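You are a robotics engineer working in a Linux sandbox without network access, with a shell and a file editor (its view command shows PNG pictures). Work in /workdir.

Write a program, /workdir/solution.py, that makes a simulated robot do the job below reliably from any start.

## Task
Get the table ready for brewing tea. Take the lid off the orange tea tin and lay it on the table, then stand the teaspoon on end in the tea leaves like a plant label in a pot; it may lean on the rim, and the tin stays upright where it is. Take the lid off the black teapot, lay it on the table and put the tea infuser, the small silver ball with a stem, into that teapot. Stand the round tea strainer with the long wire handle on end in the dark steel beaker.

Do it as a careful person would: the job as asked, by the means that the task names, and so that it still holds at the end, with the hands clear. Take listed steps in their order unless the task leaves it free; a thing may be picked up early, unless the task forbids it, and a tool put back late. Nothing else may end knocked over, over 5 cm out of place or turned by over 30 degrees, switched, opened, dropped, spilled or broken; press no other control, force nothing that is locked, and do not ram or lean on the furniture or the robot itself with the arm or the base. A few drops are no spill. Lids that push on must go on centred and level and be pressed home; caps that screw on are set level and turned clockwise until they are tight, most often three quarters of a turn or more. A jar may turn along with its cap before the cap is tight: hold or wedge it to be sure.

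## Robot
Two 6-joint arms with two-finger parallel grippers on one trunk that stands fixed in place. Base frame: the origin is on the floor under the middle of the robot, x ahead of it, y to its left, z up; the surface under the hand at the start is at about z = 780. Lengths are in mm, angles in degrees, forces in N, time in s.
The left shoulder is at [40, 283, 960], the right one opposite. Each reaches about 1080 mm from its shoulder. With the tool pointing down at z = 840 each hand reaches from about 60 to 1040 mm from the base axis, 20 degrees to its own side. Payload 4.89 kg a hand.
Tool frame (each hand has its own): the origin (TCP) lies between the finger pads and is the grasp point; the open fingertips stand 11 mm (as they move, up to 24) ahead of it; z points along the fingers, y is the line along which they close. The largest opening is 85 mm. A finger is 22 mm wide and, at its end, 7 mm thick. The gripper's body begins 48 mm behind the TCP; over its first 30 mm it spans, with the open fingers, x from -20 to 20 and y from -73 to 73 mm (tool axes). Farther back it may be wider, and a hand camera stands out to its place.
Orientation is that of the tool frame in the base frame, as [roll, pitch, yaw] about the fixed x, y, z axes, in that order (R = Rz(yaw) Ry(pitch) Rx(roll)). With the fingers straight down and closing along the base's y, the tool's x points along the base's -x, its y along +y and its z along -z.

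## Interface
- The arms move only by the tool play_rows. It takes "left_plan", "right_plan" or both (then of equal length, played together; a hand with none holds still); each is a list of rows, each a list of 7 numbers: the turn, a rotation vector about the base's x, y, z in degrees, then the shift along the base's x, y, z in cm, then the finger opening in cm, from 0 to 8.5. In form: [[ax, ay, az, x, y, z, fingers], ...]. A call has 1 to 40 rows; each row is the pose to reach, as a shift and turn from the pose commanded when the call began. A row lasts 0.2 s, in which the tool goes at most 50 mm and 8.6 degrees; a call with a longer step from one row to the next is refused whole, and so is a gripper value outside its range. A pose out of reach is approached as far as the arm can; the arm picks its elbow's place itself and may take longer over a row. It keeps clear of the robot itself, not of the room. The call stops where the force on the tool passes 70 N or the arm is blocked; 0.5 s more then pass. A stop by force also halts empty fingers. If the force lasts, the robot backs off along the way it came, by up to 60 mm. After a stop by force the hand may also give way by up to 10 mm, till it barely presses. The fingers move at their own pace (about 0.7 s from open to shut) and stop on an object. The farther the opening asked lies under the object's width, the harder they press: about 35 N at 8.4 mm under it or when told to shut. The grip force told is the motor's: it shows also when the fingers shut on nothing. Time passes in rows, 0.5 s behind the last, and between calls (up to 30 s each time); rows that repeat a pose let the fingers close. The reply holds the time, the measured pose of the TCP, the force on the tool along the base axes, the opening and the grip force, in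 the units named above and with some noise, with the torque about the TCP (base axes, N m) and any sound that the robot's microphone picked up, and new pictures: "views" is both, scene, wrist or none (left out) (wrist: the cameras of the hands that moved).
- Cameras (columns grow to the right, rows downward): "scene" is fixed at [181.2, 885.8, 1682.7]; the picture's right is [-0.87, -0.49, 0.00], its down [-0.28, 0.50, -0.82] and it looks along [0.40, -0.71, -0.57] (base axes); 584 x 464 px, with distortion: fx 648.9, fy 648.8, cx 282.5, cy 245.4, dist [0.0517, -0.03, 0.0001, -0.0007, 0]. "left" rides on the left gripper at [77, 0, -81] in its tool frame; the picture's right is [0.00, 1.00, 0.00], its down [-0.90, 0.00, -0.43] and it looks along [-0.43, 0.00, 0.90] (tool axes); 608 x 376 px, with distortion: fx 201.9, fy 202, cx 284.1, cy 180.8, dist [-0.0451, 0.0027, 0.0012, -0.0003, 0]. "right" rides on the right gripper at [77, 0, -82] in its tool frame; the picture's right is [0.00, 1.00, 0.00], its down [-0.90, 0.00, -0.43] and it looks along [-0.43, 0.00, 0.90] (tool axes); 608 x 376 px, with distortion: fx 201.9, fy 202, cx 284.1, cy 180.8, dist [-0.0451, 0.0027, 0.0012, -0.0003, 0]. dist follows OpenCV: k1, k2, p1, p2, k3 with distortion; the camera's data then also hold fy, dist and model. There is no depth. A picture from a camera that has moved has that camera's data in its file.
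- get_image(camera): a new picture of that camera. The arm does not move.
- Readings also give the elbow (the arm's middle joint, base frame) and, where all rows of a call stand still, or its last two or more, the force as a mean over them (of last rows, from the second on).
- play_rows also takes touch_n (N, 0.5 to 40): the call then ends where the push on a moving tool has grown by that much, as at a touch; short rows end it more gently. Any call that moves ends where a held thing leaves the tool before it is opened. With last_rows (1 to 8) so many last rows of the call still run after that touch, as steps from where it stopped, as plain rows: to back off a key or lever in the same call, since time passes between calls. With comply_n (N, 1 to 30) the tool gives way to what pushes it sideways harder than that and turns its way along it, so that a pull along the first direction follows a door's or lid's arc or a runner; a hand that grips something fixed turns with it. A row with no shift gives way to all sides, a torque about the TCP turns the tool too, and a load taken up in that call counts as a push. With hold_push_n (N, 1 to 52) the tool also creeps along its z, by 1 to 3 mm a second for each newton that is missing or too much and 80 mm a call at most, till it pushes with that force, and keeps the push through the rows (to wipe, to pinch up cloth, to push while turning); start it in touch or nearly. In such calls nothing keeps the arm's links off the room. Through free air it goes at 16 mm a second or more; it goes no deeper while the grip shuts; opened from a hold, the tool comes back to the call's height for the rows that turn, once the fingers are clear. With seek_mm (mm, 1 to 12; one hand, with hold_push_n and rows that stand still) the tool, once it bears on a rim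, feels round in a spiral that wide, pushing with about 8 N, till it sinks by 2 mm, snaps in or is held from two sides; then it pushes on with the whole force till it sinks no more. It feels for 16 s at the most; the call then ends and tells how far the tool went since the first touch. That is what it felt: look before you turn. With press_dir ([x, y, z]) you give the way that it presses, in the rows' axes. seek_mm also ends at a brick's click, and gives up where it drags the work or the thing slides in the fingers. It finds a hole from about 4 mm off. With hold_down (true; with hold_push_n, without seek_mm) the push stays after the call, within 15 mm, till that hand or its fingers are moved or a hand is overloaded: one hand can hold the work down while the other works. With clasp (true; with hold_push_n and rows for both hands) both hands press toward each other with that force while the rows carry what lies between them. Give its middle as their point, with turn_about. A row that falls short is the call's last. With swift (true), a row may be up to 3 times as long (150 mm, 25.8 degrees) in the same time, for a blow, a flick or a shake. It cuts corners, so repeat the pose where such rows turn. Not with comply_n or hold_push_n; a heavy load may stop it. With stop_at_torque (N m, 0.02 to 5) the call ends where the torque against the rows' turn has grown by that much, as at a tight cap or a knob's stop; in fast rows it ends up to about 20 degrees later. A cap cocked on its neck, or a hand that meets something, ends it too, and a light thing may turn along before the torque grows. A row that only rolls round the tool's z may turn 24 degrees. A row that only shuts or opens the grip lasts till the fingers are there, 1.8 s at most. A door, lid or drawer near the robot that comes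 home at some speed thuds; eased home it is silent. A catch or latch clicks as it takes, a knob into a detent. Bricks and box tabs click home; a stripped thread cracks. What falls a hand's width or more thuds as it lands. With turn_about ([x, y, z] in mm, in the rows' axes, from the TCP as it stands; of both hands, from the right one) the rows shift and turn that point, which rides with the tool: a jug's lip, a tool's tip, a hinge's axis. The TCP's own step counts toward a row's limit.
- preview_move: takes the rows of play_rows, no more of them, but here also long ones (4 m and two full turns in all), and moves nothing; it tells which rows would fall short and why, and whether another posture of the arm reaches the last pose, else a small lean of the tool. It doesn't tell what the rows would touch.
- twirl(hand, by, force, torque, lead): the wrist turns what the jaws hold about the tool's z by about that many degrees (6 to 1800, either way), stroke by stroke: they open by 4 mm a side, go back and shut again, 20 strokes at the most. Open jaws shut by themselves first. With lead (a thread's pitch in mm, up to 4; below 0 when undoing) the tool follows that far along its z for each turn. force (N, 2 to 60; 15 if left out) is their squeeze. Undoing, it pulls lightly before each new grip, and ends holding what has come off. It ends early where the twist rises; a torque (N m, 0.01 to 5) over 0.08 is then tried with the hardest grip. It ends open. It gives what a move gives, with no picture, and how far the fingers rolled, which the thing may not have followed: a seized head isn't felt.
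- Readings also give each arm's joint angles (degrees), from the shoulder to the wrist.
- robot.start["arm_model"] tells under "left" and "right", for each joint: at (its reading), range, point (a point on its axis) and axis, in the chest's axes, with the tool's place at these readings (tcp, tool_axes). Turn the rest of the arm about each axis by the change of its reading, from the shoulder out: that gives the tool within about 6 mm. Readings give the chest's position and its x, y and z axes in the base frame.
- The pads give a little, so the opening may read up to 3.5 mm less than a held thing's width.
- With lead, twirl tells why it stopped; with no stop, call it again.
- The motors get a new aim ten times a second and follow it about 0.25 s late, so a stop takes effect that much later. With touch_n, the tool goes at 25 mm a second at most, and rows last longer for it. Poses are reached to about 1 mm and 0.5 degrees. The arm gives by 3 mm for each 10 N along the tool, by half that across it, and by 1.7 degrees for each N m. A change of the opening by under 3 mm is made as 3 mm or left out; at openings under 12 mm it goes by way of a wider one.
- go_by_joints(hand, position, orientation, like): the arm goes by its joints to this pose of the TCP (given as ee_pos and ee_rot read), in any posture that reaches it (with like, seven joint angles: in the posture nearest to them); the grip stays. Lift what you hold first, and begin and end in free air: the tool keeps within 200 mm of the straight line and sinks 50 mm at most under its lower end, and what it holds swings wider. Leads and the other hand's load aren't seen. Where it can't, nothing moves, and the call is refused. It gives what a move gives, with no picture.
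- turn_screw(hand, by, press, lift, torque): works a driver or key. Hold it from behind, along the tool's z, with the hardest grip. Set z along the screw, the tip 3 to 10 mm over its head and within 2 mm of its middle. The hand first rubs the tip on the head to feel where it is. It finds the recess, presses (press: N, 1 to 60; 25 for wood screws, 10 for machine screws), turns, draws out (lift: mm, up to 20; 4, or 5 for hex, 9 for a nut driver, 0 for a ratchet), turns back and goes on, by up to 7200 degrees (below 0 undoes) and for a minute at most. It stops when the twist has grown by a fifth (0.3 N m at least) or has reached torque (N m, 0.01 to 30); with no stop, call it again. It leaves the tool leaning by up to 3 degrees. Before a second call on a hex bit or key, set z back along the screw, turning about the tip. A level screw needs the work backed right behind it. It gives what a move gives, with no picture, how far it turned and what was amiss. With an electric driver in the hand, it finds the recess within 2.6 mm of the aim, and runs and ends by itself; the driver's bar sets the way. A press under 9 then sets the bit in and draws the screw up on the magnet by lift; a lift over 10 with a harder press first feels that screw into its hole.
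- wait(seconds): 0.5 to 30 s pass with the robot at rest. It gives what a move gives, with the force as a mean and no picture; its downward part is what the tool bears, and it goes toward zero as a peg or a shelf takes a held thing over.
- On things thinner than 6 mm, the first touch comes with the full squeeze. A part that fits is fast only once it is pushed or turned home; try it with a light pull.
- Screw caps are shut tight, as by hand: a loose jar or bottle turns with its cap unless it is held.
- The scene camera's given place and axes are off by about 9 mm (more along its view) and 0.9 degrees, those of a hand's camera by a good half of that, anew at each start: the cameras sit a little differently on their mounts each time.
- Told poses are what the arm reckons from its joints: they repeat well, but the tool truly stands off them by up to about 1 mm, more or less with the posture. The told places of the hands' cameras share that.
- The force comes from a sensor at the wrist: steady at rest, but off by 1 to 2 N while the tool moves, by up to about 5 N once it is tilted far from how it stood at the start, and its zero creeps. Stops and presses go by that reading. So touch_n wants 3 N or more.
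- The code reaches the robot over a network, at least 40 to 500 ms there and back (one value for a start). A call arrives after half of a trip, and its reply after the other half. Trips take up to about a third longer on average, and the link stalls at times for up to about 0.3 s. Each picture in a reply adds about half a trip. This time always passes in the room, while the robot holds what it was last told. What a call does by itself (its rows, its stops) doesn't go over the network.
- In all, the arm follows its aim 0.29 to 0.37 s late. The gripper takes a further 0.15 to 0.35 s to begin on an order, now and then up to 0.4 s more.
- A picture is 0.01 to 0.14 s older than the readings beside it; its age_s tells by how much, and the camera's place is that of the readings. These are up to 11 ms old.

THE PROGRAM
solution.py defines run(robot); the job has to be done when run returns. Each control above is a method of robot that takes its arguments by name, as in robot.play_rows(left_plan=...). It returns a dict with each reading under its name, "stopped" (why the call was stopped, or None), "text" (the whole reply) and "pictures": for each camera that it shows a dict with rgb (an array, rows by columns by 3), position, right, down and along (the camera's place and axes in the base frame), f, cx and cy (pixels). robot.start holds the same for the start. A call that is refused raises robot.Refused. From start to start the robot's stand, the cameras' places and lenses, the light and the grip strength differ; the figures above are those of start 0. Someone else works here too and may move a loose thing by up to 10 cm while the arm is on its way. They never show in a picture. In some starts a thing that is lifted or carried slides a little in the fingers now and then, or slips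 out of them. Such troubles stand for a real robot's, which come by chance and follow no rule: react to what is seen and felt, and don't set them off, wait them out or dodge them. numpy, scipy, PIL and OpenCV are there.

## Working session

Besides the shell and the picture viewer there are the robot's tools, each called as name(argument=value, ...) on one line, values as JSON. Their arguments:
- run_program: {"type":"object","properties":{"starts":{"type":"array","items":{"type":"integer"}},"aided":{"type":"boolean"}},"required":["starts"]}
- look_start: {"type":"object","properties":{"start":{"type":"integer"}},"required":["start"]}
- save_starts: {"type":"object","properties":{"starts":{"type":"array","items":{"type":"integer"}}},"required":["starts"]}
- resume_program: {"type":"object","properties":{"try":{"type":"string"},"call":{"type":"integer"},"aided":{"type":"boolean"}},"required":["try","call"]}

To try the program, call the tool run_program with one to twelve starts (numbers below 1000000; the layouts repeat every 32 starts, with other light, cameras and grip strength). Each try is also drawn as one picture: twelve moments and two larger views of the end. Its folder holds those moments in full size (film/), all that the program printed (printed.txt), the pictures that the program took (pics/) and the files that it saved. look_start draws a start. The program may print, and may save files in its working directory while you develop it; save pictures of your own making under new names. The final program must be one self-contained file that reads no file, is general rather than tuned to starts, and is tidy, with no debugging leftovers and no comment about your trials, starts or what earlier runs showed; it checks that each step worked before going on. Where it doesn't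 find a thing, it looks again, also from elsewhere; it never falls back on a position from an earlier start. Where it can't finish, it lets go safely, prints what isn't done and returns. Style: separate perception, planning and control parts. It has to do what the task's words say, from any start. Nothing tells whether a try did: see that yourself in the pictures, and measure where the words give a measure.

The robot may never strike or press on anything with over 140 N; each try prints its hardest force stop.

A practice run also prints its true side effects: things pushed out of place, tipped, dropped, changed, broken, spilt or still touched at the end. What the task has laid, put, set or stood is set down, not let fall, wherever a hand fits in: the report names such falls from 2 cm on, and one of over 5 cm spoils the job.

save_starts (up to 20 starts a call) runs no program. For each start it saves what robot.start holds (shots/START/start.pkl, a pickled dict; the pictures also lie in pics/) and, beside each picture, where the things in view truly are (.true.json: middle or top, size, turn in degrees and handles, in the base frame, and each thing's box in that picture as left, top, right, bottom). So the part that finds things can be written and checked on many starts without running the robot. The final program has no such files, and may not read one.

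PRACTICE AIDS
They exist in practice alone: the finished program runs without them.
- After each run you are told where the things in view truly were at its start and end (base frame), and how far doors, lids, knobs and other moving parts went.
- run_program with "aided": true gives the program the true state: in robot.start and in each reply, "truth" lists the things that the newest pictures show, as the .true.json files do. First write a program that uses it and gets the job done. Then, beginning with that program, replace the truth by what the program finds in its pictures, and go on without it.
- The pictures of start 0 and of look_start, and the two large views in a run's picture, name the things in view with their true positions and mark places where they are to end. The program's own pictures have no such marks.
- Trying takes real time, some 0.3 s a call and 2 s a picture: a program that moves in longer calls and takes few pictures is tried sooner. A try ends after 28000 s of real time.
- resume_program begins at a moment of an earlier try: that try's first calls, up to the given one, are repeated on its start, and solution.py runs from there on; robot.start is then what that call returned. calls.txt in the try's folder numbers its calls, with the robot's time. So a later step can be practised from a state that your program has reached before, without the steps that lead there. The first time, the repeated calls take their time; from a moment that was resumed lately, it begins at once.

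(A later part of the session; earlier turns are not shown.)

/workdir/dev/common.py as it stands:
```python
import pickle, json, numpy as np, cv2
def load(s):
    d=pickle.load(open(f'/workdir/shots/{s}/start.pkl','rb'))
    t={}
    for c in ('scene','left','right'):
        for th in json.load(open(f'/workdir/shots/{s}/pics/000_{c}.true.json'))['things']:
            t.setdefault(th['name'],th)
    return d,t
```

View /workdir/dev/m0.png

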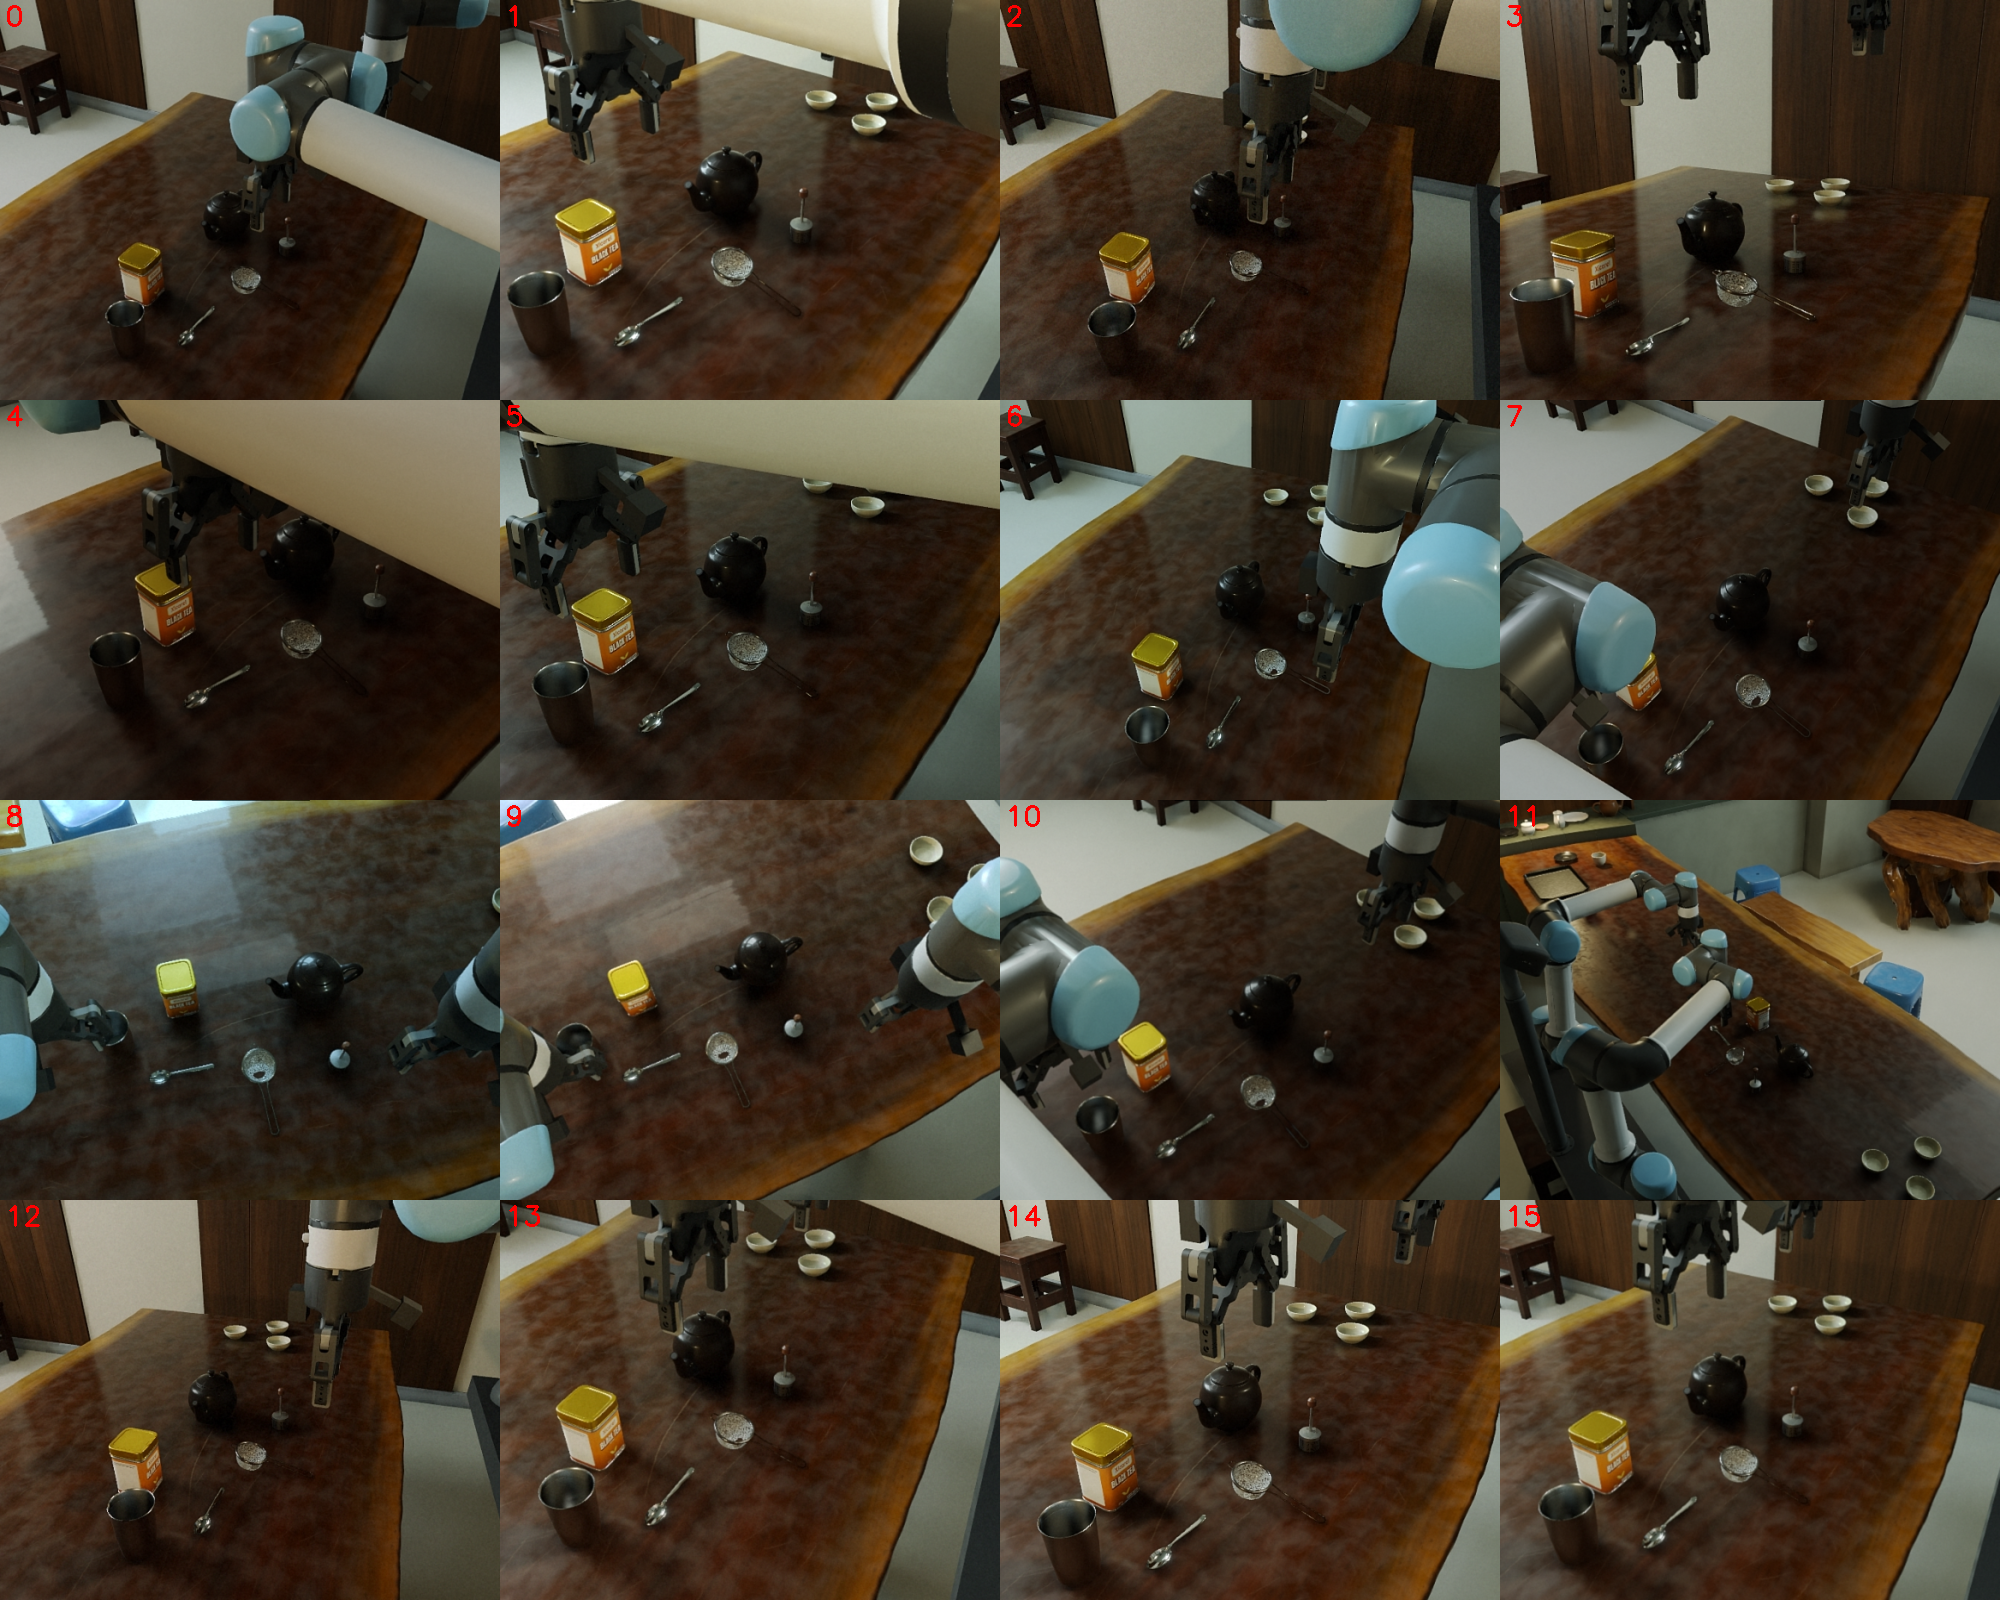

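View /workdir/dev/m1.png

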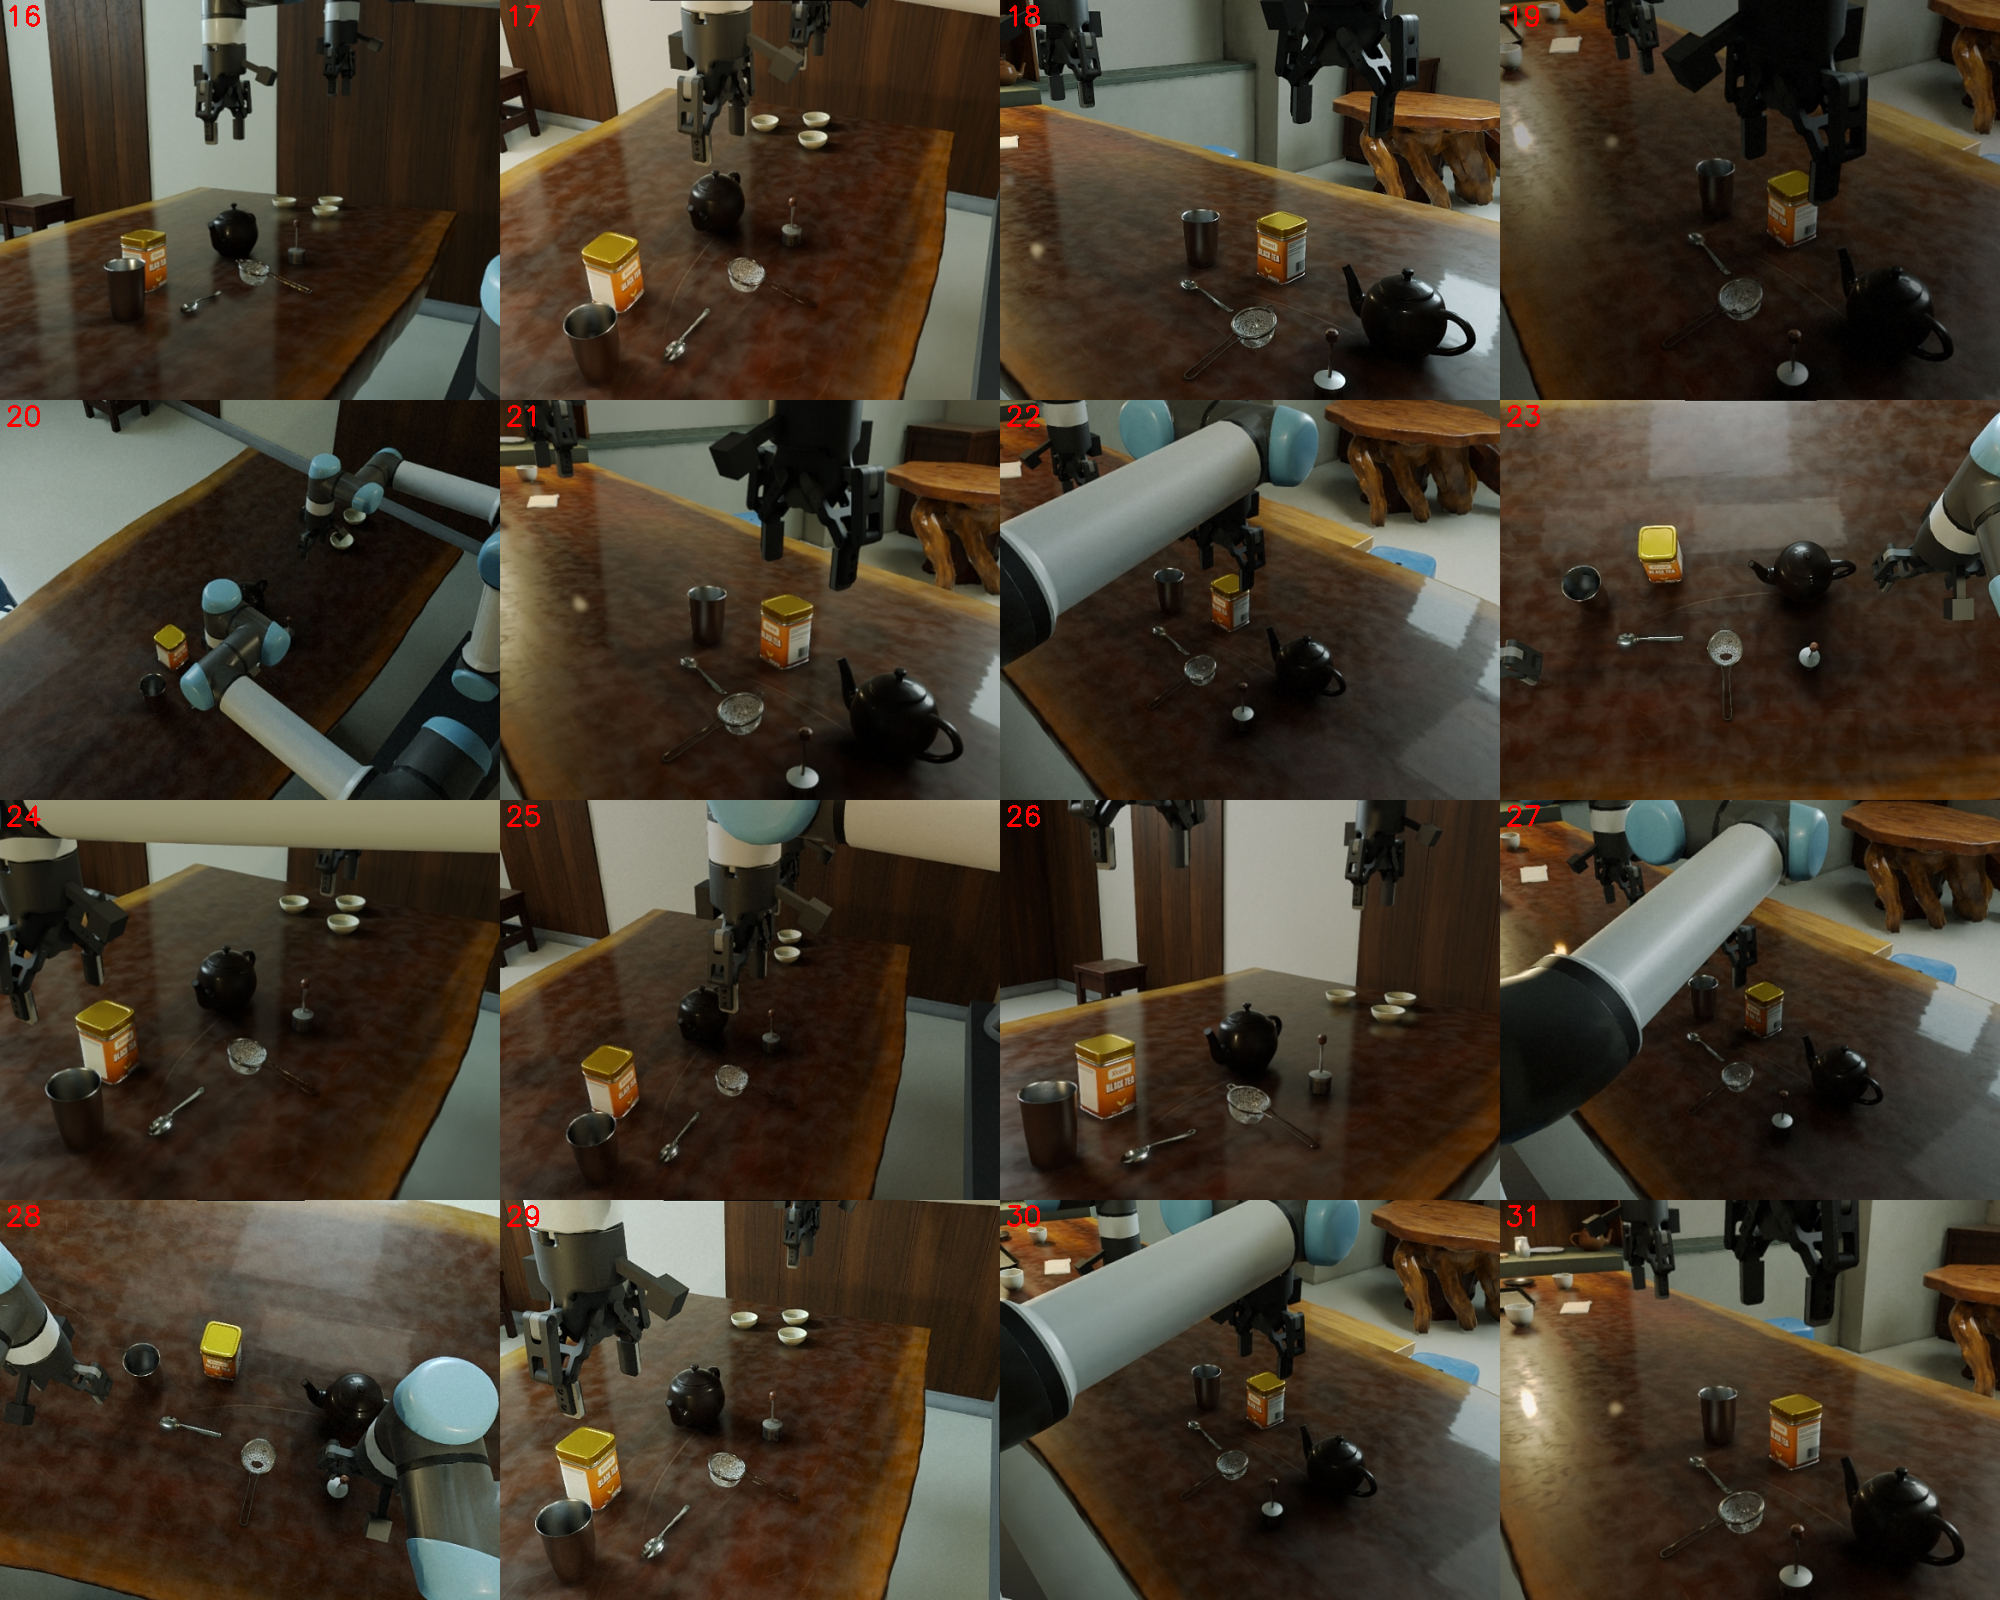

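```bash
cd /workdir/dev; cat > zoom.py <<'E'
from common import *
import sys
def gam(im,g=0.6): return (255*(im/255.)**g).astype(np.uint8)
names=['tea tin','teapot lid','tea infuser','tea strainer','teaspoon','steel beaker']
rows=[]
for s in (3,18,26,21,23):
    d,t=load(s)
    th={x['name']:x for x in json.load(open(f'/workdir/shots/{s}/pics/000_scene.true.json'))['things']}
    im=d['pictures']['scene']['rgb']; row=[]
    im=np.pad(im,((100,100),(100,100),(0,0)))
    for n in names:
        if n not in th: row.append(np.zeros((330,330,3),np.uint8)); continue
        l,tp,r,b=th[n]['box']; cx,cy=(l+r)//2+100,(tp+b)//2+100; h=max(r-l,b-tp)//2+12
        if n=='teapot lid': h=int(h*1.3)
        row.append(cv2.resize(gam(im[cy-h:cy+h,cx-h:cx+h]),(330,330),interpolation=cv2.INTER_CUBIC))
    rows.append(np.hstack(row))
cv2.imwrite('z.png',np.vstack(rows)[...,::-1])
E
python3 zoom.py
```

```text
Traceback (most recent call last):
  File "/workdir/dev/zoom.py", line 13, in <module>
    l,tp,r,b=th[n]['box']; cx,cy=(l+r)//2+100,(tp+b)//2+100; h=max(r-l,b-tp)//2+12
             ~~~~~^^^^^^^
KeyError: 'box'
```

View /workdir/dev/z.png

```text
The path /workdir/dev/z.png does not exist. Please provide a valid path.
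```

```bash
cd /workdir/dev; sed -i "s/if n not in th:/if n not in th or 'box' not in th[n]:/" zoom.py; python3 zoom.py; cat ../shots/24/pics/000_scene.true.json
```

```text
{"time_s": 0.0, "things": [{"name": "tea strainer", "centre": [580.0, 20.0, 804.0], "size": [184.0, 65.0, 47.0], "yaw": 0.0, "tilt": 0, "foot_top_z": [780.0, 827.0], "handles": [[540.0, 20.0, 794.0]], "box": [263, 276, 371, 344]}, {"name": "beaker", "top": [750.0, 300.0, 784.0], "size": [42.0, 42.0], "yaw": -90.0}, {"name": "tea tin", "centre": [830.0, 150.0, 836.0], "size": [74.0, 74.0, 113.0], "yaw": -90.0, "tilt": 0, "foot_top_z": [780.0, 893.0], "box": [90, 257, 164, 331]}, {"name": "teaspoon", "centre": [660.0, 180.0, 787.0], "size": [140.0, 29.0, 14.0], "yaw": 90.0, "tilt": 0, "foot_top_z": [780.0, 794.0], "handles": [[660.0, 160.0, 787.0]], "box": [174, 333, 239, 389]}, {"name": "teapot lid", "centre": [780.0, -150.0, 896.0], "size": [77.0, 77.0, 36.0], "yaw": -90.0, "tilt": 0, "foot_top_z": [878.0, 914.0], "handles": [[780.0, -150.0, 910.0]], "box": [242, 169, 287, 195]}, {"name": "slab table guest end", "top": [870.0, 0.0, 780.0], "size": [1700.0, 920.0], "yaw": -90.0}, {"name": "tea infuser", "centre": [600.0, -150.0, 835.0], "size": [42.0, 42.0, 110.0], "yaw": -90.0, "tilt": 0, "foot_top_z": [780.0, 890.0], "box": [341, 207, 366, 269]}, {"name": "guest teapot", "top": [780.0, -150.0, 787.0], "size": [65.0, 65.0], "yaw": -90.0}, {"name": "steel beaker", "centre": [750.0, 300.0, 833.0], "size": [77.0, 75.0, 105.0], "yaw": -90.0, "tilt": 0, "foot_top_z": [780.0, 885.0], "box": [53, 310, 122, 407]}, {"name": "lid", "centre": [830.0, 150.0, 887.0], "size": [82.0, 82.0, 18.0], "yaw": -90.0, "tilt": 0, "foot_top_z": [878.0, 896.0], "box": [88, 232, 159, 277]}, {"name": "dark teapot", "centre":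 [780.0, -147.0, 833.0], "size": [227.0, 126.0, 107.0], "yaw": -90.0, "tilt": 0, "foot_top_z": [780.0, 887.0], "handles": [[780.0, -256.0, 841.0]], "box": [224, 174, 300, 247]}]}
```

View /workdir/dev/z.png

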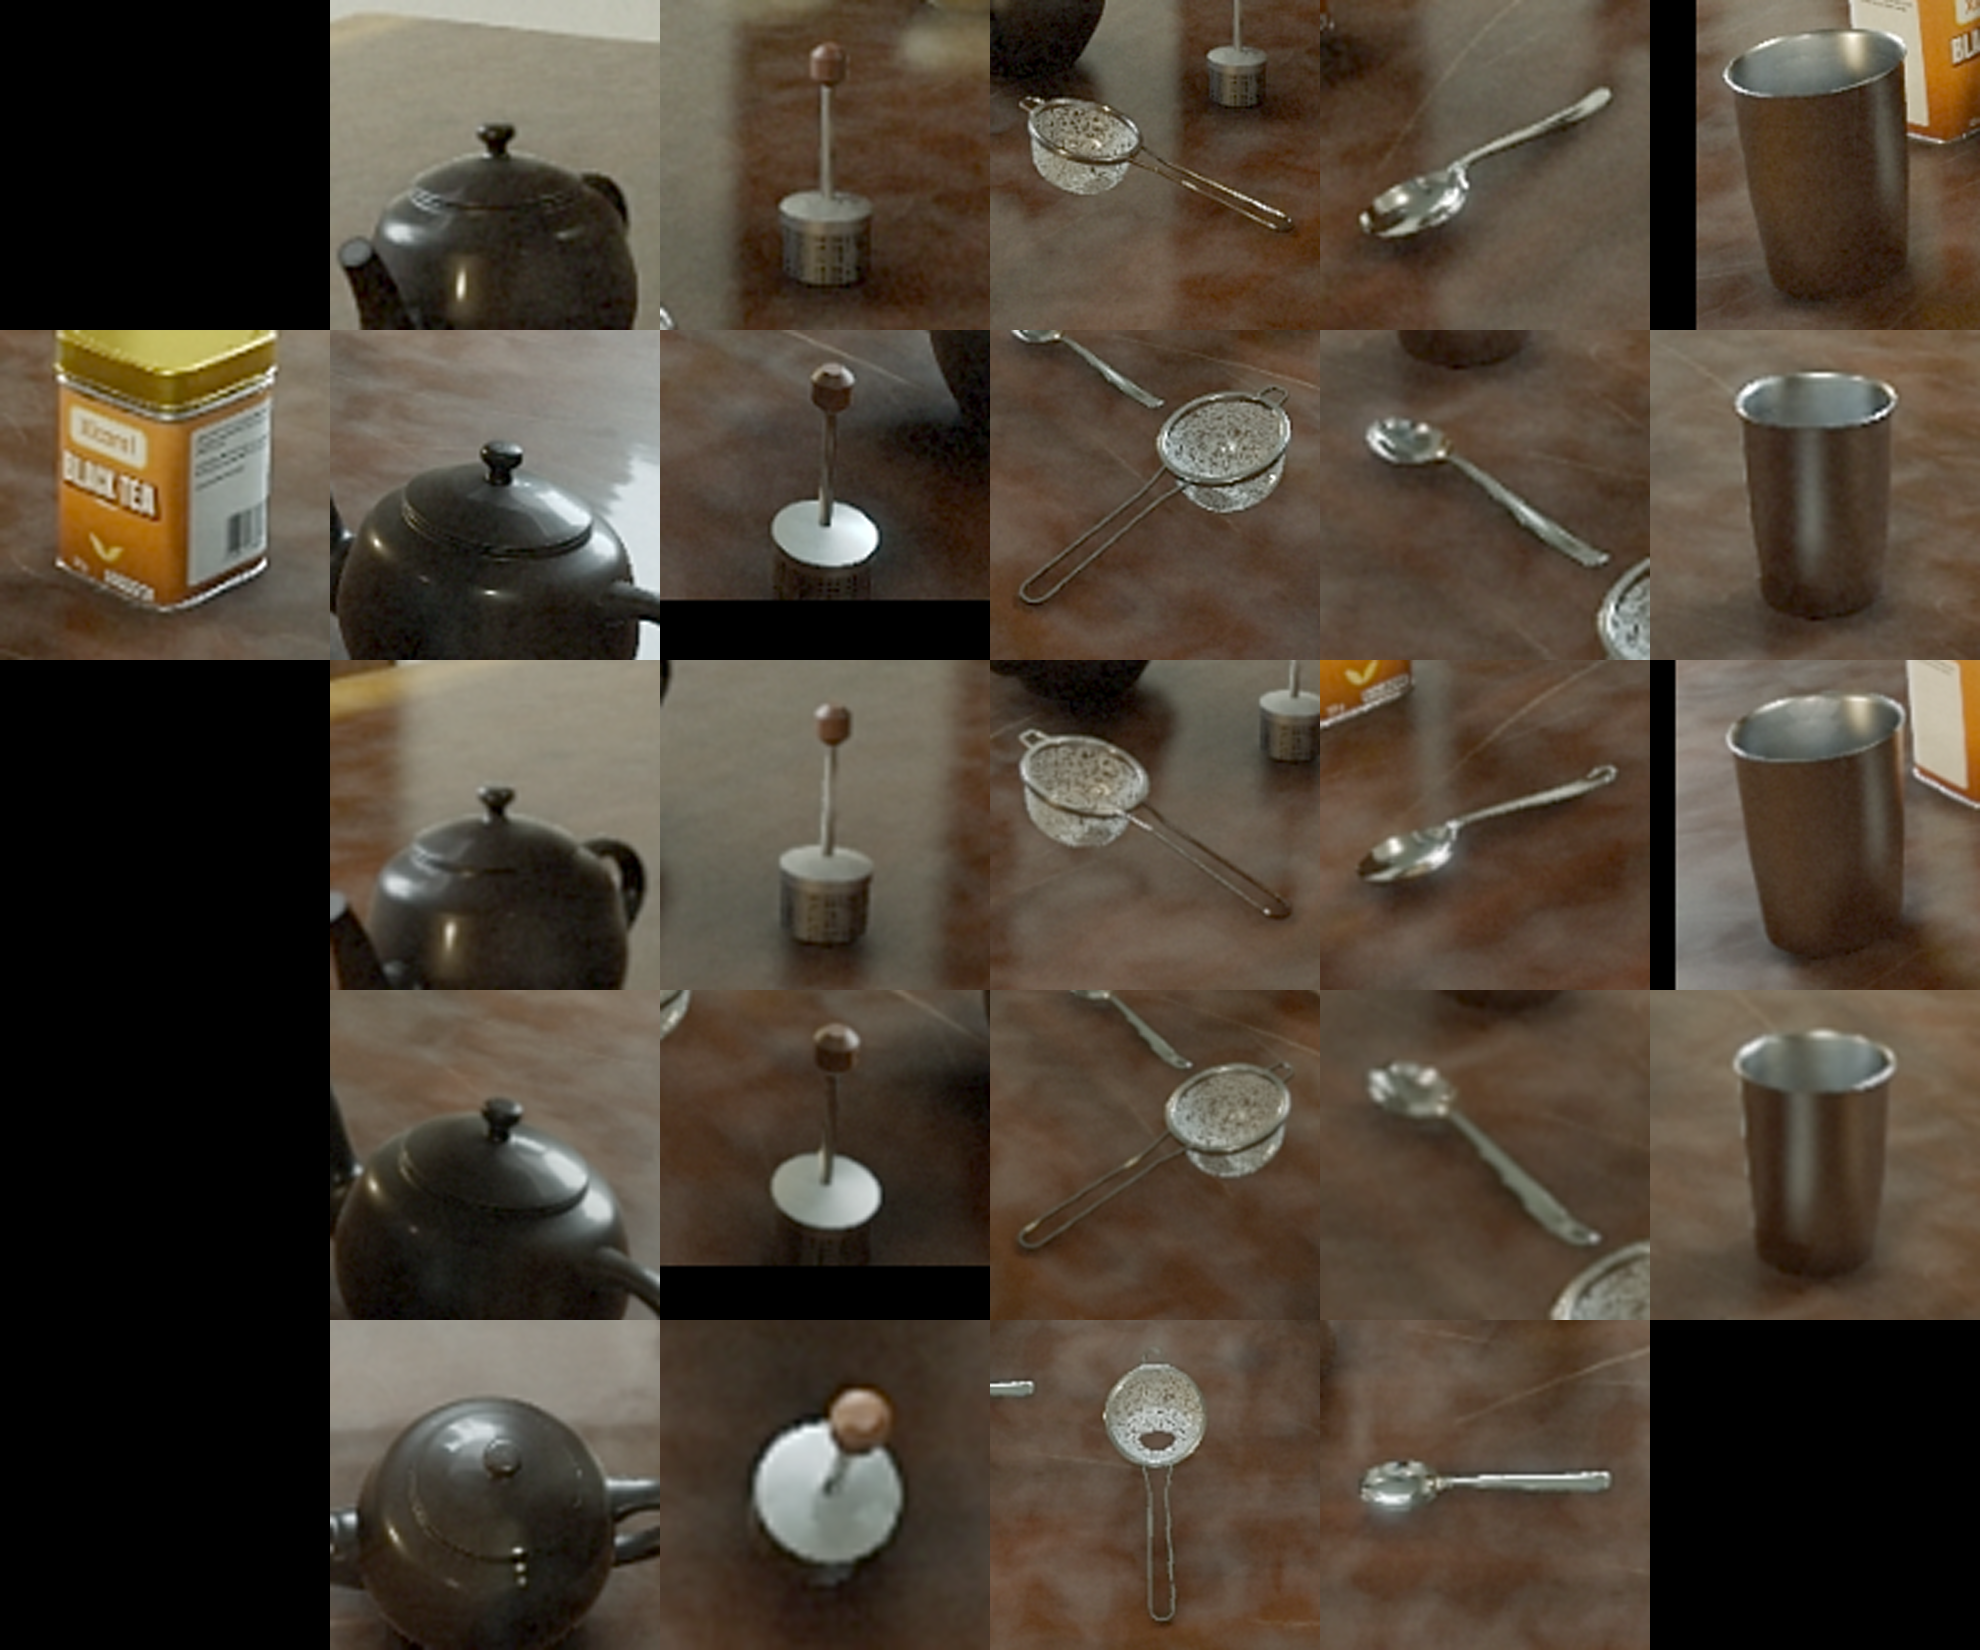

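```bash
cd /workdir/dev; cat > explib.py <<'E'
import numpy as np, cv2, pickle
from scipy.spatial.transform import Rotation as Rot
DOWN=np.diag([-1.,1,-1])
def Rz(a): return Rot.from_euler('z',a,degrees=True).as_matrix()
def Ry(a): return Rot.from_euler('y',a,degrees=True).as_matrix()
def Rx(a): return Rot.from_euler('x',a,degrees=True).as_matrix()
class Arm:
    def __init__(s,robot,hand):
        s.robot=robot; s.hand=hand; s.take(robot.start); s.cp=s.p.copy(); s.cR=s.R.copy(); s.w=min(85.,s.width); s.n=0
    def take(s,r):
        s.last=r; h=s.hand
        s.p=np.array(r[h+'_ee_pos'],float); s.R=Rot.from_euler('xyz',r[h+'_ee_rot'],degrees=True).as_matrix()
        s.width=r[h+'_width']; s.f=np.array(r[h+'_ft_force'])
    def log(s,tag):
        r=s.last;h=s.hand
        print(f"[{r['time_s']:.1f}] {tag}: p={s.p} err={np.round(s.p-s.cp,1)} rerr={np.degrees(Rot.from_matrix(s.R@s.cR.T).as_rotvec()).round(1)} w={s.width} g={r[h+'_grip_force']} F={s.f} T={r[h+'_torque']} q={r[h+'_joint angles']} stop={r['stopped']}")
    def go(s,p=None,R=None,w=None,step=40,turn=8,hold=0,views='none',tag='',**kw):
        p=s.cp if p is None else np.array(p,float); R=s.cR if R is None else R
        if w is not None: s.w=w
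        d=p-s.cp; rv=np.degrees(Rot.from_matrix(R@s.cR.T).as_rotvec())
        n=max(1,int(np.ceil(max(np.linalg.norm(d)/step,np.linalg.norm(rv)/turn))))
        assert n+hold<=40,n
        rows=[[*(rv*k/n),*(d*k/n/10),s.w/10] for k in range(1,n+1)]; rows+= [rows[-1]]*hold
        rows=[[float(x) for x in r] for r in rows]
        r=s.robot.play_rows(**{s.hand+'_plan':rows},views=views,**kw); s.take(r)
        s.cp=p.copy(); s.cR=R
        s.log(tag)
        extra=[l for l in r['text'].split('\n') if not l.startswith(('left_','right_','time_s','chest','pictures','truth'))]
        if extra: print('    ',extra)
        if r['stopped']: s.cp=s.p.copy(); s.cR=s.R.copy()
        return r
def truth(r):
    return {t['name']:t for t in r.get('truth',[])} if isinstance(r.get('truth'),list) else r.get('truth')
E
cat > e1.py <<'E'
def run(robot):
    print(type(robot.start['truth']), robot.start['truth'])
    L=Arm(robot,'left'); Rr=Arm(robot,'right')
    T=truth(robot.start)
    tin=np.array(T['tea tin']['centre'])
    x,y=tin[:2]
    L.go([x,y,1020],DOWN,views='wrist',tag='above')
    print(L.last['text'])
    L.go([x,y,960],DOWN,views='wrist',tag='above')
    L.go([x,y,925],DOWN,views='wrist',tag='above')
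    L.go([x,y,893],DOWN,step=4,touch_n=4,views='both',tag='down')
    L.go(w=70,hold=3,views='wrist',tag='close')
    for k in range(8):
        L.go(L.cp+[0,0,3],hold=2,tag='lift')
    L.go(L.cp+[0,0,30],hold=2,tag='lift',views='both')
    print(L.last['truth'])
E
cat explib.py e1.py > ../solution.py
```

```text
(no output)
```

run_program(starts=[1], aided=true)

```text
start 1: the program ran to its end; ended at 25 s after 14 calls; force stops 0; side effects: tea tin was pushed out of place; tea tin/cap is still touched; picture: runs/004_start1/film.png
truly, at the start (base frame, mm): tea strainer middle [530.0, 20.0, 804.0], turned 0.0 degrees; beaker top [700.0, 300.0, 784.0], turned -90.0 degrees; tea tin middle [780.0, 150.0, 836.0], turned -90.0 degrees; teaspoon middle [610.0, 180.0, 787.0], turned 90.0 degrees; teapot lid middle [730.0, -150.0, 896.0], turned -90.0 degrees; slab table guest end top [820.0, 0.0, 780.0], turned -90.0 degrees; tea infuser middle [550.0, -150.0, 835.0], turned -90.0 degrees; lid middle [780.0, 150.0, 887.0], turned -90.0 degrees; steel beaker middle [700.0, 300.0, 833.0], turned -90.0 degrees; dark teapot middle [730.0, -147.0, 833.0], turned -90.0 degrees
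truly, at the end (base frame, mm): tea strainer middle [530.0, 20.0, 804.0], turned 0.0 degrees; beaker top [700.0, 300.0, 784.0], turned -90.0 degrees; tea tin middle [780.0, 150.0, 890.0], turned -90.0 degrees; teaspoon middle [610.0, 180.0, 787.0], turned 90.0 degrees; tea tin top [780.0, 150.0, 838.0], turned -90.0 degrees; teapot lid middle [730.0, -150.0, 896.0], turned -90.0 degrees; slab table guest end top [820.0, 0.0, 780.0], turned -90.0 degrees; tea infuser middle [550.0, -150.0, 835.0], turned -90.0 degrees; lid middle [780.0, 150.0, 941.0], turned -90.0 degrees; steel beaker middle [700.0, 300.0, 833.0], turned -90.0 degrees; dark teapot middle [730.0, -147.0, 833.0], turned -90.0 degrees
6 g=37.7 F=[-0.1  0.1 -1.3] T=[-0.01, -0.01, 0.0] q=[10.5, 42.1, 0.0, 66.0, 108.1, 90.0, 10.5] stop=None
     ["left joints allow a turn about the tool's z of: [180.0, -160.0]"]
[21.2] lift: p=[780.3 150.1 913.8] err=[ 0.3  0.1 -0.2] rerr=[-0.   0.1  0. ] w=81.6 g=37.9 F=[ 0.   0.2 -1.2] T=[-0.03, 0.0, -0.01] q=[10.5, 42.0, 0.0, 65.8, 107.8, 90.0, 10.5] stop=None
     ["left joints allow a turn about the tool's z of: [180.0, -160.0]"]
[22.8] lift: p=[780.1 150.1 916.5] err=[ 0.1  0.1 -0.5] rerr=[-0.   0.1  0. ] w=81.6 g=37.7 F=[-0.1 -0.3 -1.3] T=[0.04, -0.02, -0.01] q=[10.5, 41.9, 0.0, 65.6, 107.4, 90.0, 10.5] stop=None
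     ["left joints allow a turn about the tool's z of: [180.0, -160.0]"]
[24.2] lift: p=[780.1 150.1 947.3] err=[0.1 0.1 0.3] rerr=[-0.   0.1  0. ] w=81.6 g=38.0 F=[-0.3  0.2 -1.1] T=[-0.03, -0.03, 0.0] q=[10.5, 40.6, 0.0, 63.1, 103.7, 90.0, 10.5] stop=None
     ["left joints allow a turn about the tool's z of: [180.0, -160.0]"]
[{'name': 'tea strainer', 'centre': [530.0, 20.0, 804.0], 'size': [184.0, 65.0, 47.0], 'yaw': 0.0, 'tilt': 0, 'foot_top_z': [780.0, 827.0], 'handles': [[490.0, 20.0, 794.0]]}, {'name': 'beaker', 'top': [700.0, 300.0, 784.0], 'size': [42.0, 42.0], 'yaw': -90.0}, {'name': 'tea tin', 'centre': [780.0, 150.0, 891.0], 'size': [74.0, 74.0, 113.0], 'yaw': -90.0, 'tilt': 0, 'foot_top_z': [834.0, 947.0]}, {'name': 'teaspoon', 'centre': [610.0, 180.0, 787.0], 'size': [140.0, 29.0, 14.0], 'yaw': 90.0, 'tilt': 0, 'foot_top_z': [780.0, 794.0], 'handles': [[610.0, 160.0, 787.0]]}, {'name': 'tea tin', 'top': [780.0, 150.0, 838.0], 'size': [51.0, 51.0], 'yaw': -90.0}, {'name': 'teapot lid', 'centre': [730.0, -150.0, 896.0], 'size': [77.0, 77.0, 36.0], 'yaw': -90.0, 'tilt': 0, 'foot_top_z': [878.0, 914.0], 'handles': [[730.0, -150.0, 910.0]]}, {'name': 'slab table guest end', 'top': [820.0, 0.0, 780.0], 'size': [1700.0, 920.0], 'yaw': -90.0}, {'name': 'tea infuser', 'centre': [550.0, -150.0, 835.0], 'size': [42.0, 42.0, 110.0], 'yaw': -90.0, 'tilt': 0, 'foot_top_z': [780.0, 890.0]}, {'name': 'lid', 'centre': [780.0, 150.0, 941.0], 'size': [82.0, 82.0, 18.0], 'yaw': -90.0, 'tilt': 0, 'foot_top_z': [932.0, 950.0]}, {'name': 'steel beaker', 'centre': [700.0, 300.0, 833.0], 'size': [77.0, 75.0, 105.0], 'yaw': -90.0, 'tilt': 0, 'foot_top_z': [780.0, 885.0]}, {'name': 'dark teapot', 'centre': [730.0, -147.0, 833.0], 'size': [227.0, 126.0, 107.0], 'yaw': -90.0, 'tilt':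 0, 'foot_top_z': [780.0, 887.0], 'handles': [[730.0, -256.0, 841.0]]}]
```

```bash
cd /workdir/runs/004_start1; ls . pics film; cut -c1-260 printed.txt | grep -v "joints allow" | head -60; cat calls.txt | cut -c1-150
```

```text
.:
calls.txt
film
film.png
pics
printed.txt
solution.py

film:
00_0s.png
01_0s.png
02_8s.png
03_8s.png
04_14s.png
05_14s.png
06_20s.png
07_20s.png
08_24s.png
09_24s.png
10_25s.png
11_25s.png

pics:
000_left.json
000_left.png
000_right.json
000_right.png
000_scene.json
000_scene.png
001_left.json
001_left.png
002_left.json
002_left.png
003_left.json
003_left.png
004_left.json
004_left.png
004_scene.json
004_scene.png
005_left.json
005_left.png
016_left.json
016_left.png
016_scene.json
016_scene.png
<class 'list'> [{'name': 'tea strainer', 'centre': [530.0, 20.0, 804.0], 'size': [184.0, 65.0, 47.0], 'yaw': 0.0, 'tilt': 0, 'foot_top_z': [780.0, 827.0], 'handles': [[490.0, 20.0, 794.0]]}, {'name': 'beaker', 'top': [700.0, 300.0, 784.0], 'size': [42.0, 42.0]
[2.2] above: p=[ 779.7  149.8 1020. ] err=[-0.3 -0.2  0. ] rerr=[ 0.1  0.2 -0. ] w=85.2 g=0.0 F=[-0.2  0.1  0.3] T=[-0.03, -0.05, 0.01] q=[10.5, 39.0, 0.0, 55.2, 93.8, 90.0, 10.5] stop=None
time_s: 2.2
left_ee_pos: [779.7, 149.8, 1020.0]
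left_ee_rot: [179.9, -0.2, -180.0]
left_ft_force: [-0.2, 0.1, 0.3]
left_torque: [-0.03, -0.05, 0.01]
left_width: 85.2
left_grip_force: 0.0
left_joint angles: [10.5, 39.0, 0.0, 55.2, 93.8, 90.0, 10.5]
left_elbow: [321.0, 364.0, 1290.0]
right_ee_pos: [525.4, -194.6, 1139.3]
right_ee_rot: [180.0, 0.0, -180.0]
right_ft_force: [0.2, 0.3, -0.1]
right_torque: [-0.03, 0.02, 0.0]
right_width: 85.2
right_grip_force: 0.0
right_joint angles: [10.8, 1.0, 0.0, 89.5, 90.5, 90.0, 10.9]
right_elbow: [65.9, -412.2, 1384.9]
chest position: [-0.1, 0.0, 960.1]
chest axes: [[1.0, -0.0001, 0.0001], [0.0001, 1.0, 0.0], [-0.0001, 0.0, 1.0]]
[3.6] above: p=[779.9 149.8 959.7] err=[-0.1 -0.2 -0.3] rerr=[-0.   0.1  0. ] w=85.2 g=0.1 F=[-0.1  0.  -0.1] T=[0.0, -0.02, 0.01] q=[10.5, 40.2, 0.0, 61.9, 102.0, 90.0, 10.5] stop=None
[4.9] above: p=[779.5 149.9 925. ] err=[-0.5 -0.1  0. ] rerr=[-0.   0.1  0. ] w=85.2 g=0.0 F=[ 0.  -0.5  0.4] T=[0.05, 0.0, 0.01] q=[10.5, 41.5, 0.0, 65.0, 106.4, 90.0, 10.5] stop=None
[7.6] down: p=[779.8 150.1 892.9] err=[-0.2  0.1 -0.1] rerr=[-0.   0.1  0. ] w=85.2 g=0.0 F=[0.2 0.  0.4] T=[0.0, 0.02, 0.01] q=[10.5, 43.0, 0.0, 67.3, 110.2, 90.0, 10.5] stop=None
[10.4] close: p=[779.8 150.  893.3] err=[-0.2  0.   0.3] rerr=[-0.1  0.1  0. ] w=81.6 g=38.1 F=[ 0.1 -0.2  1.2] T=[-0.01, 0.0, 0.01] q=[10.5, 42.9, 0.0, 67.3, 110.2, 89.9, 10.5] stop=None
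[12.1] lift: p=[779.9 150.  895.9] err=[-0.1  0.  -0.1] rerr=[-0.   0.1  0. ] w=81.6 g=37.9 F=[-0.1  0.2 -1.3] T=[-0.03, -0.01, 0.0] q=[10.5, 42.8, 0.0, 67.1, 109.9, 90.0, 10.5] stop=None
[13.6] lift: p=[780.  149.9 899.3] err=[ 0.  -0.1  0.3] rerr=[-0.   0.1  0. ] w=81.6 g=37.0 F=[ 0.1 -0.1 -1.7] T=[0.01, 0.02, 0.0] q=[10.5, 42.7, 0.0, 66.9, 109.5, 90.0, 10.5] stop=None
[15.1] lift: p=[780.1 150.  901.9] err=[ 0.1  0.  -0.1] rerr=[-0.   0.1  0. ] w=81.6 g=38.3 F=[ 0.1  0.2 -1.3] T=[-0.04, 0.02, 0.0] q=[10.5, 42.6, 0.0, 66.7, 109.2, 90.0, 10.5] stop=None
[16.7] lift: p=[780.  150.1 905.2] err=[0.  0.1 0.2] rerr=[-0.   0.1  0. ] w=81.6 g=37.7 F=[ 0.2  0.3 -1.4] T=[-0.05, 0.03, -0.01] q=[10.5, 42.4, 0.0, 66.4, 108.8, 90.0, 10.5] stop=None
[18.2] lift: p=[780.1 150.1 907.9] err=[ 0.1  0.1 -0.1] rerr=[-0.   0.1  0. ] w=81.6 g=37.5 F=[ 0.7  0.  -1.4] T=[0.0, 0.11, -0.01] q=[10.5, 42.3, 0.0, 66.2, 108.4, 90.0, 10.5] stop=None
[19.7] lift: p=[780.2 150.2 911. ] err=[0.2 0.2 0. ] rerr=[-0.   0.1  0. ] w=81.6 g=37.7 F=[-0.1  0.1 -1.3] T=[-0.01, -0.01, 0.0] q=[10.5, 42.1, 0.0, 66.0, 108.1, 90.0, 10.5] stop=None
[21.2] lift: p=[780.3 150.1 913.8] err=[ 0.3  0.1 -0.2] rerr=[-0.   0.1  0. ] w=81.6 g=37.9 F=[ 0.   0.2 -1.2] T=[-0.03, 0.0, -0.01] q=[10.5, 42.0, 0.0, 65.8, 107.8, 90.0, 10.5] stop=None
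[22.8] lift: p=[780.1 150.1 916.5] err=[ 0.1  0.1 -0.5] rerr=[-0.   0.1  0. ] w=81.6 g=37.7 F=[-0.1 -0.3 -1.3] T=[0.04, -0.02, -0.01] q=[10.5, 41.9, 0.0, 65.6, 107.4, 90.0, 10.5] stop=None
[24.2] lift: p=[780.1 150.1 947.3] err=[0.1 0.1 0.3] rerr=[-0.   0.1  0. ] w=81.6 g=38.0 F=[-0.3  0.2 -1.1] T=[-0.03, -0.03, 0.0] q=[10.5, 40.6, 0.0, 63.1, 103.7, 90.0, 10.5] stop=None
[{'name': 'tea strainer', 'centre': [530.0, 20.0, 804.0], 'size': [184.0, 65.0, 47.0], 'yaw': 0.0, 'tilt': 0, 'foot_top_z': [780.0, 827.0], 'handles': [[490.0, 20.0, 794.0]]}, {'name': 'beaker', 'top': [700.0, 300.0, 784.0], 'size': [42.0, 42.0], 'yaw': -90.0}
1 2.2 s play_rows
2 3.6 s play_rows
3 4.9 s play_rows
4 7.6 s play_rows
5 10.4 s play_rows
6 12.1 s play_rows
7 13.6 s play_rows
8 15.1 s play_rows
9 16.7 s play_rows
10 18.2 s play_rows
11 19.7 s play_rows
12 21.2 s play_rows
13 22.8 s play_rows
14 24.2 s play_rows
```

View /workdir/runs/004_start1/film.png

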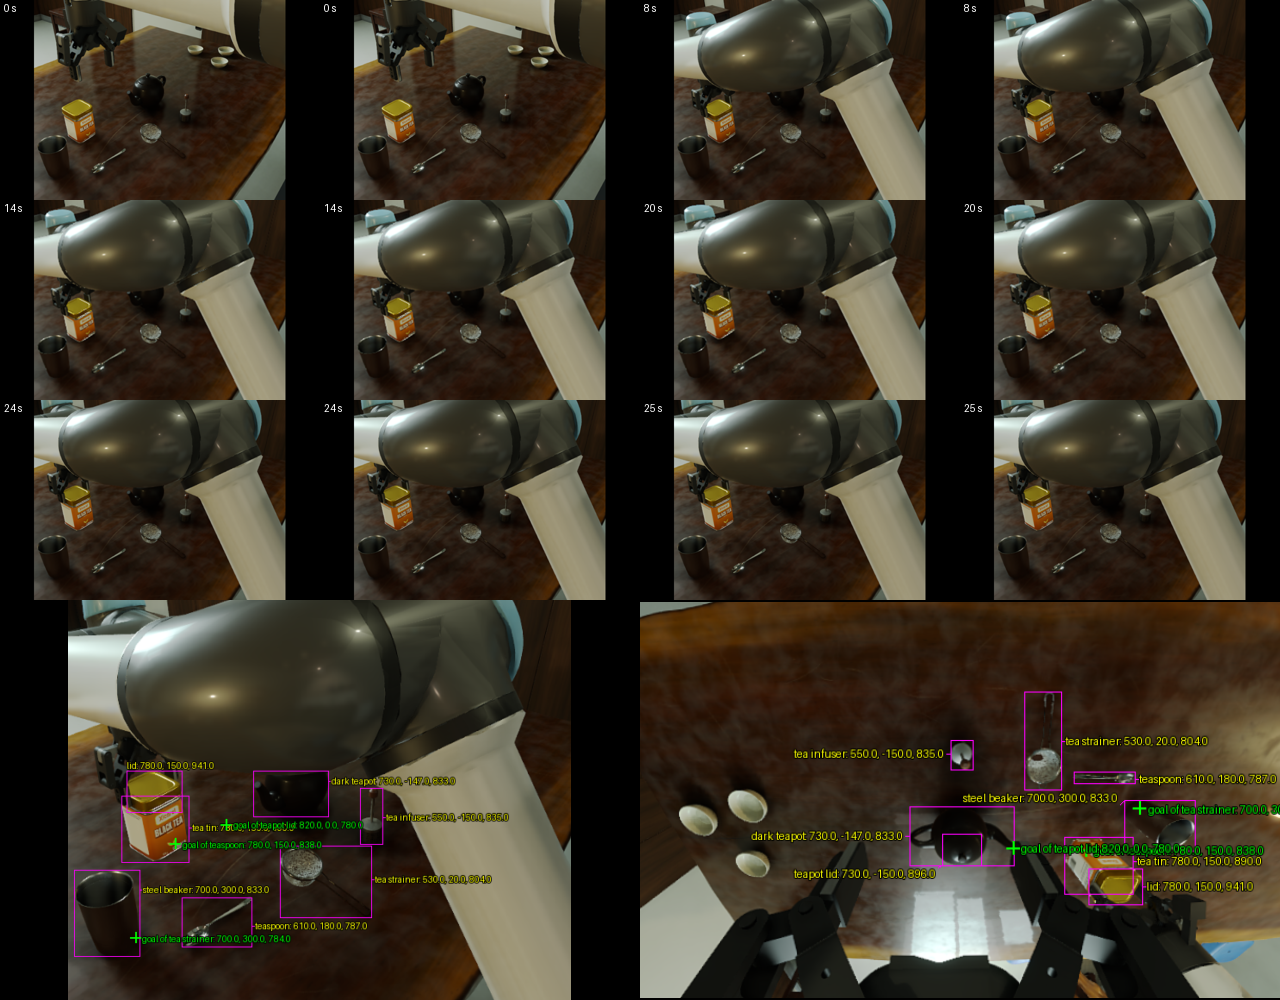

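```bash
cd /workdir/dev; cat > mont.py <<'E'
import sys,cv2,numpy as np
# usage: mont.py out cols scale gamma files...
out,cols,sc,g=sys.argv[1],int(sys.argv[2]),float(sys.argv[3]),float(sys.argv[4])
ims=[]
for f in sys.argv[5:]:
    im=cv2.imread(f); im=(255*(im/255.)**g).astype(np.uint8)
    im=cv2.resize(im,None,fx=sc,fy=sc,interpolation=cv2.INTER_CUBIC if sc>1 else cv2.INTER_AREA)
    cv2.putText(im,f.split('/')[-1][:-4],(4,16),0,0.5,(0,255,255),1); ims.append(im)
H=max(i.shape[0] for i in ims);W=max(i.shape[1] for i in ims)
ims=[np.pad(i,((0,H-i.shape[0]),(0,W-i.shape[1]),(0,0))) for i in ims]
while len(ims)%cols: ims.append(ims[0]*0)
cv2.imwrite(out,np.vstack([np.hstack(ims[i:i+cols]) for i in range(0,len(ims),cols)]))
E
python3 mont.py z.png 2 1.3 0.7 ../runs/004_start1/pics/00[1345]_left.png
```

```text
(no output)
```

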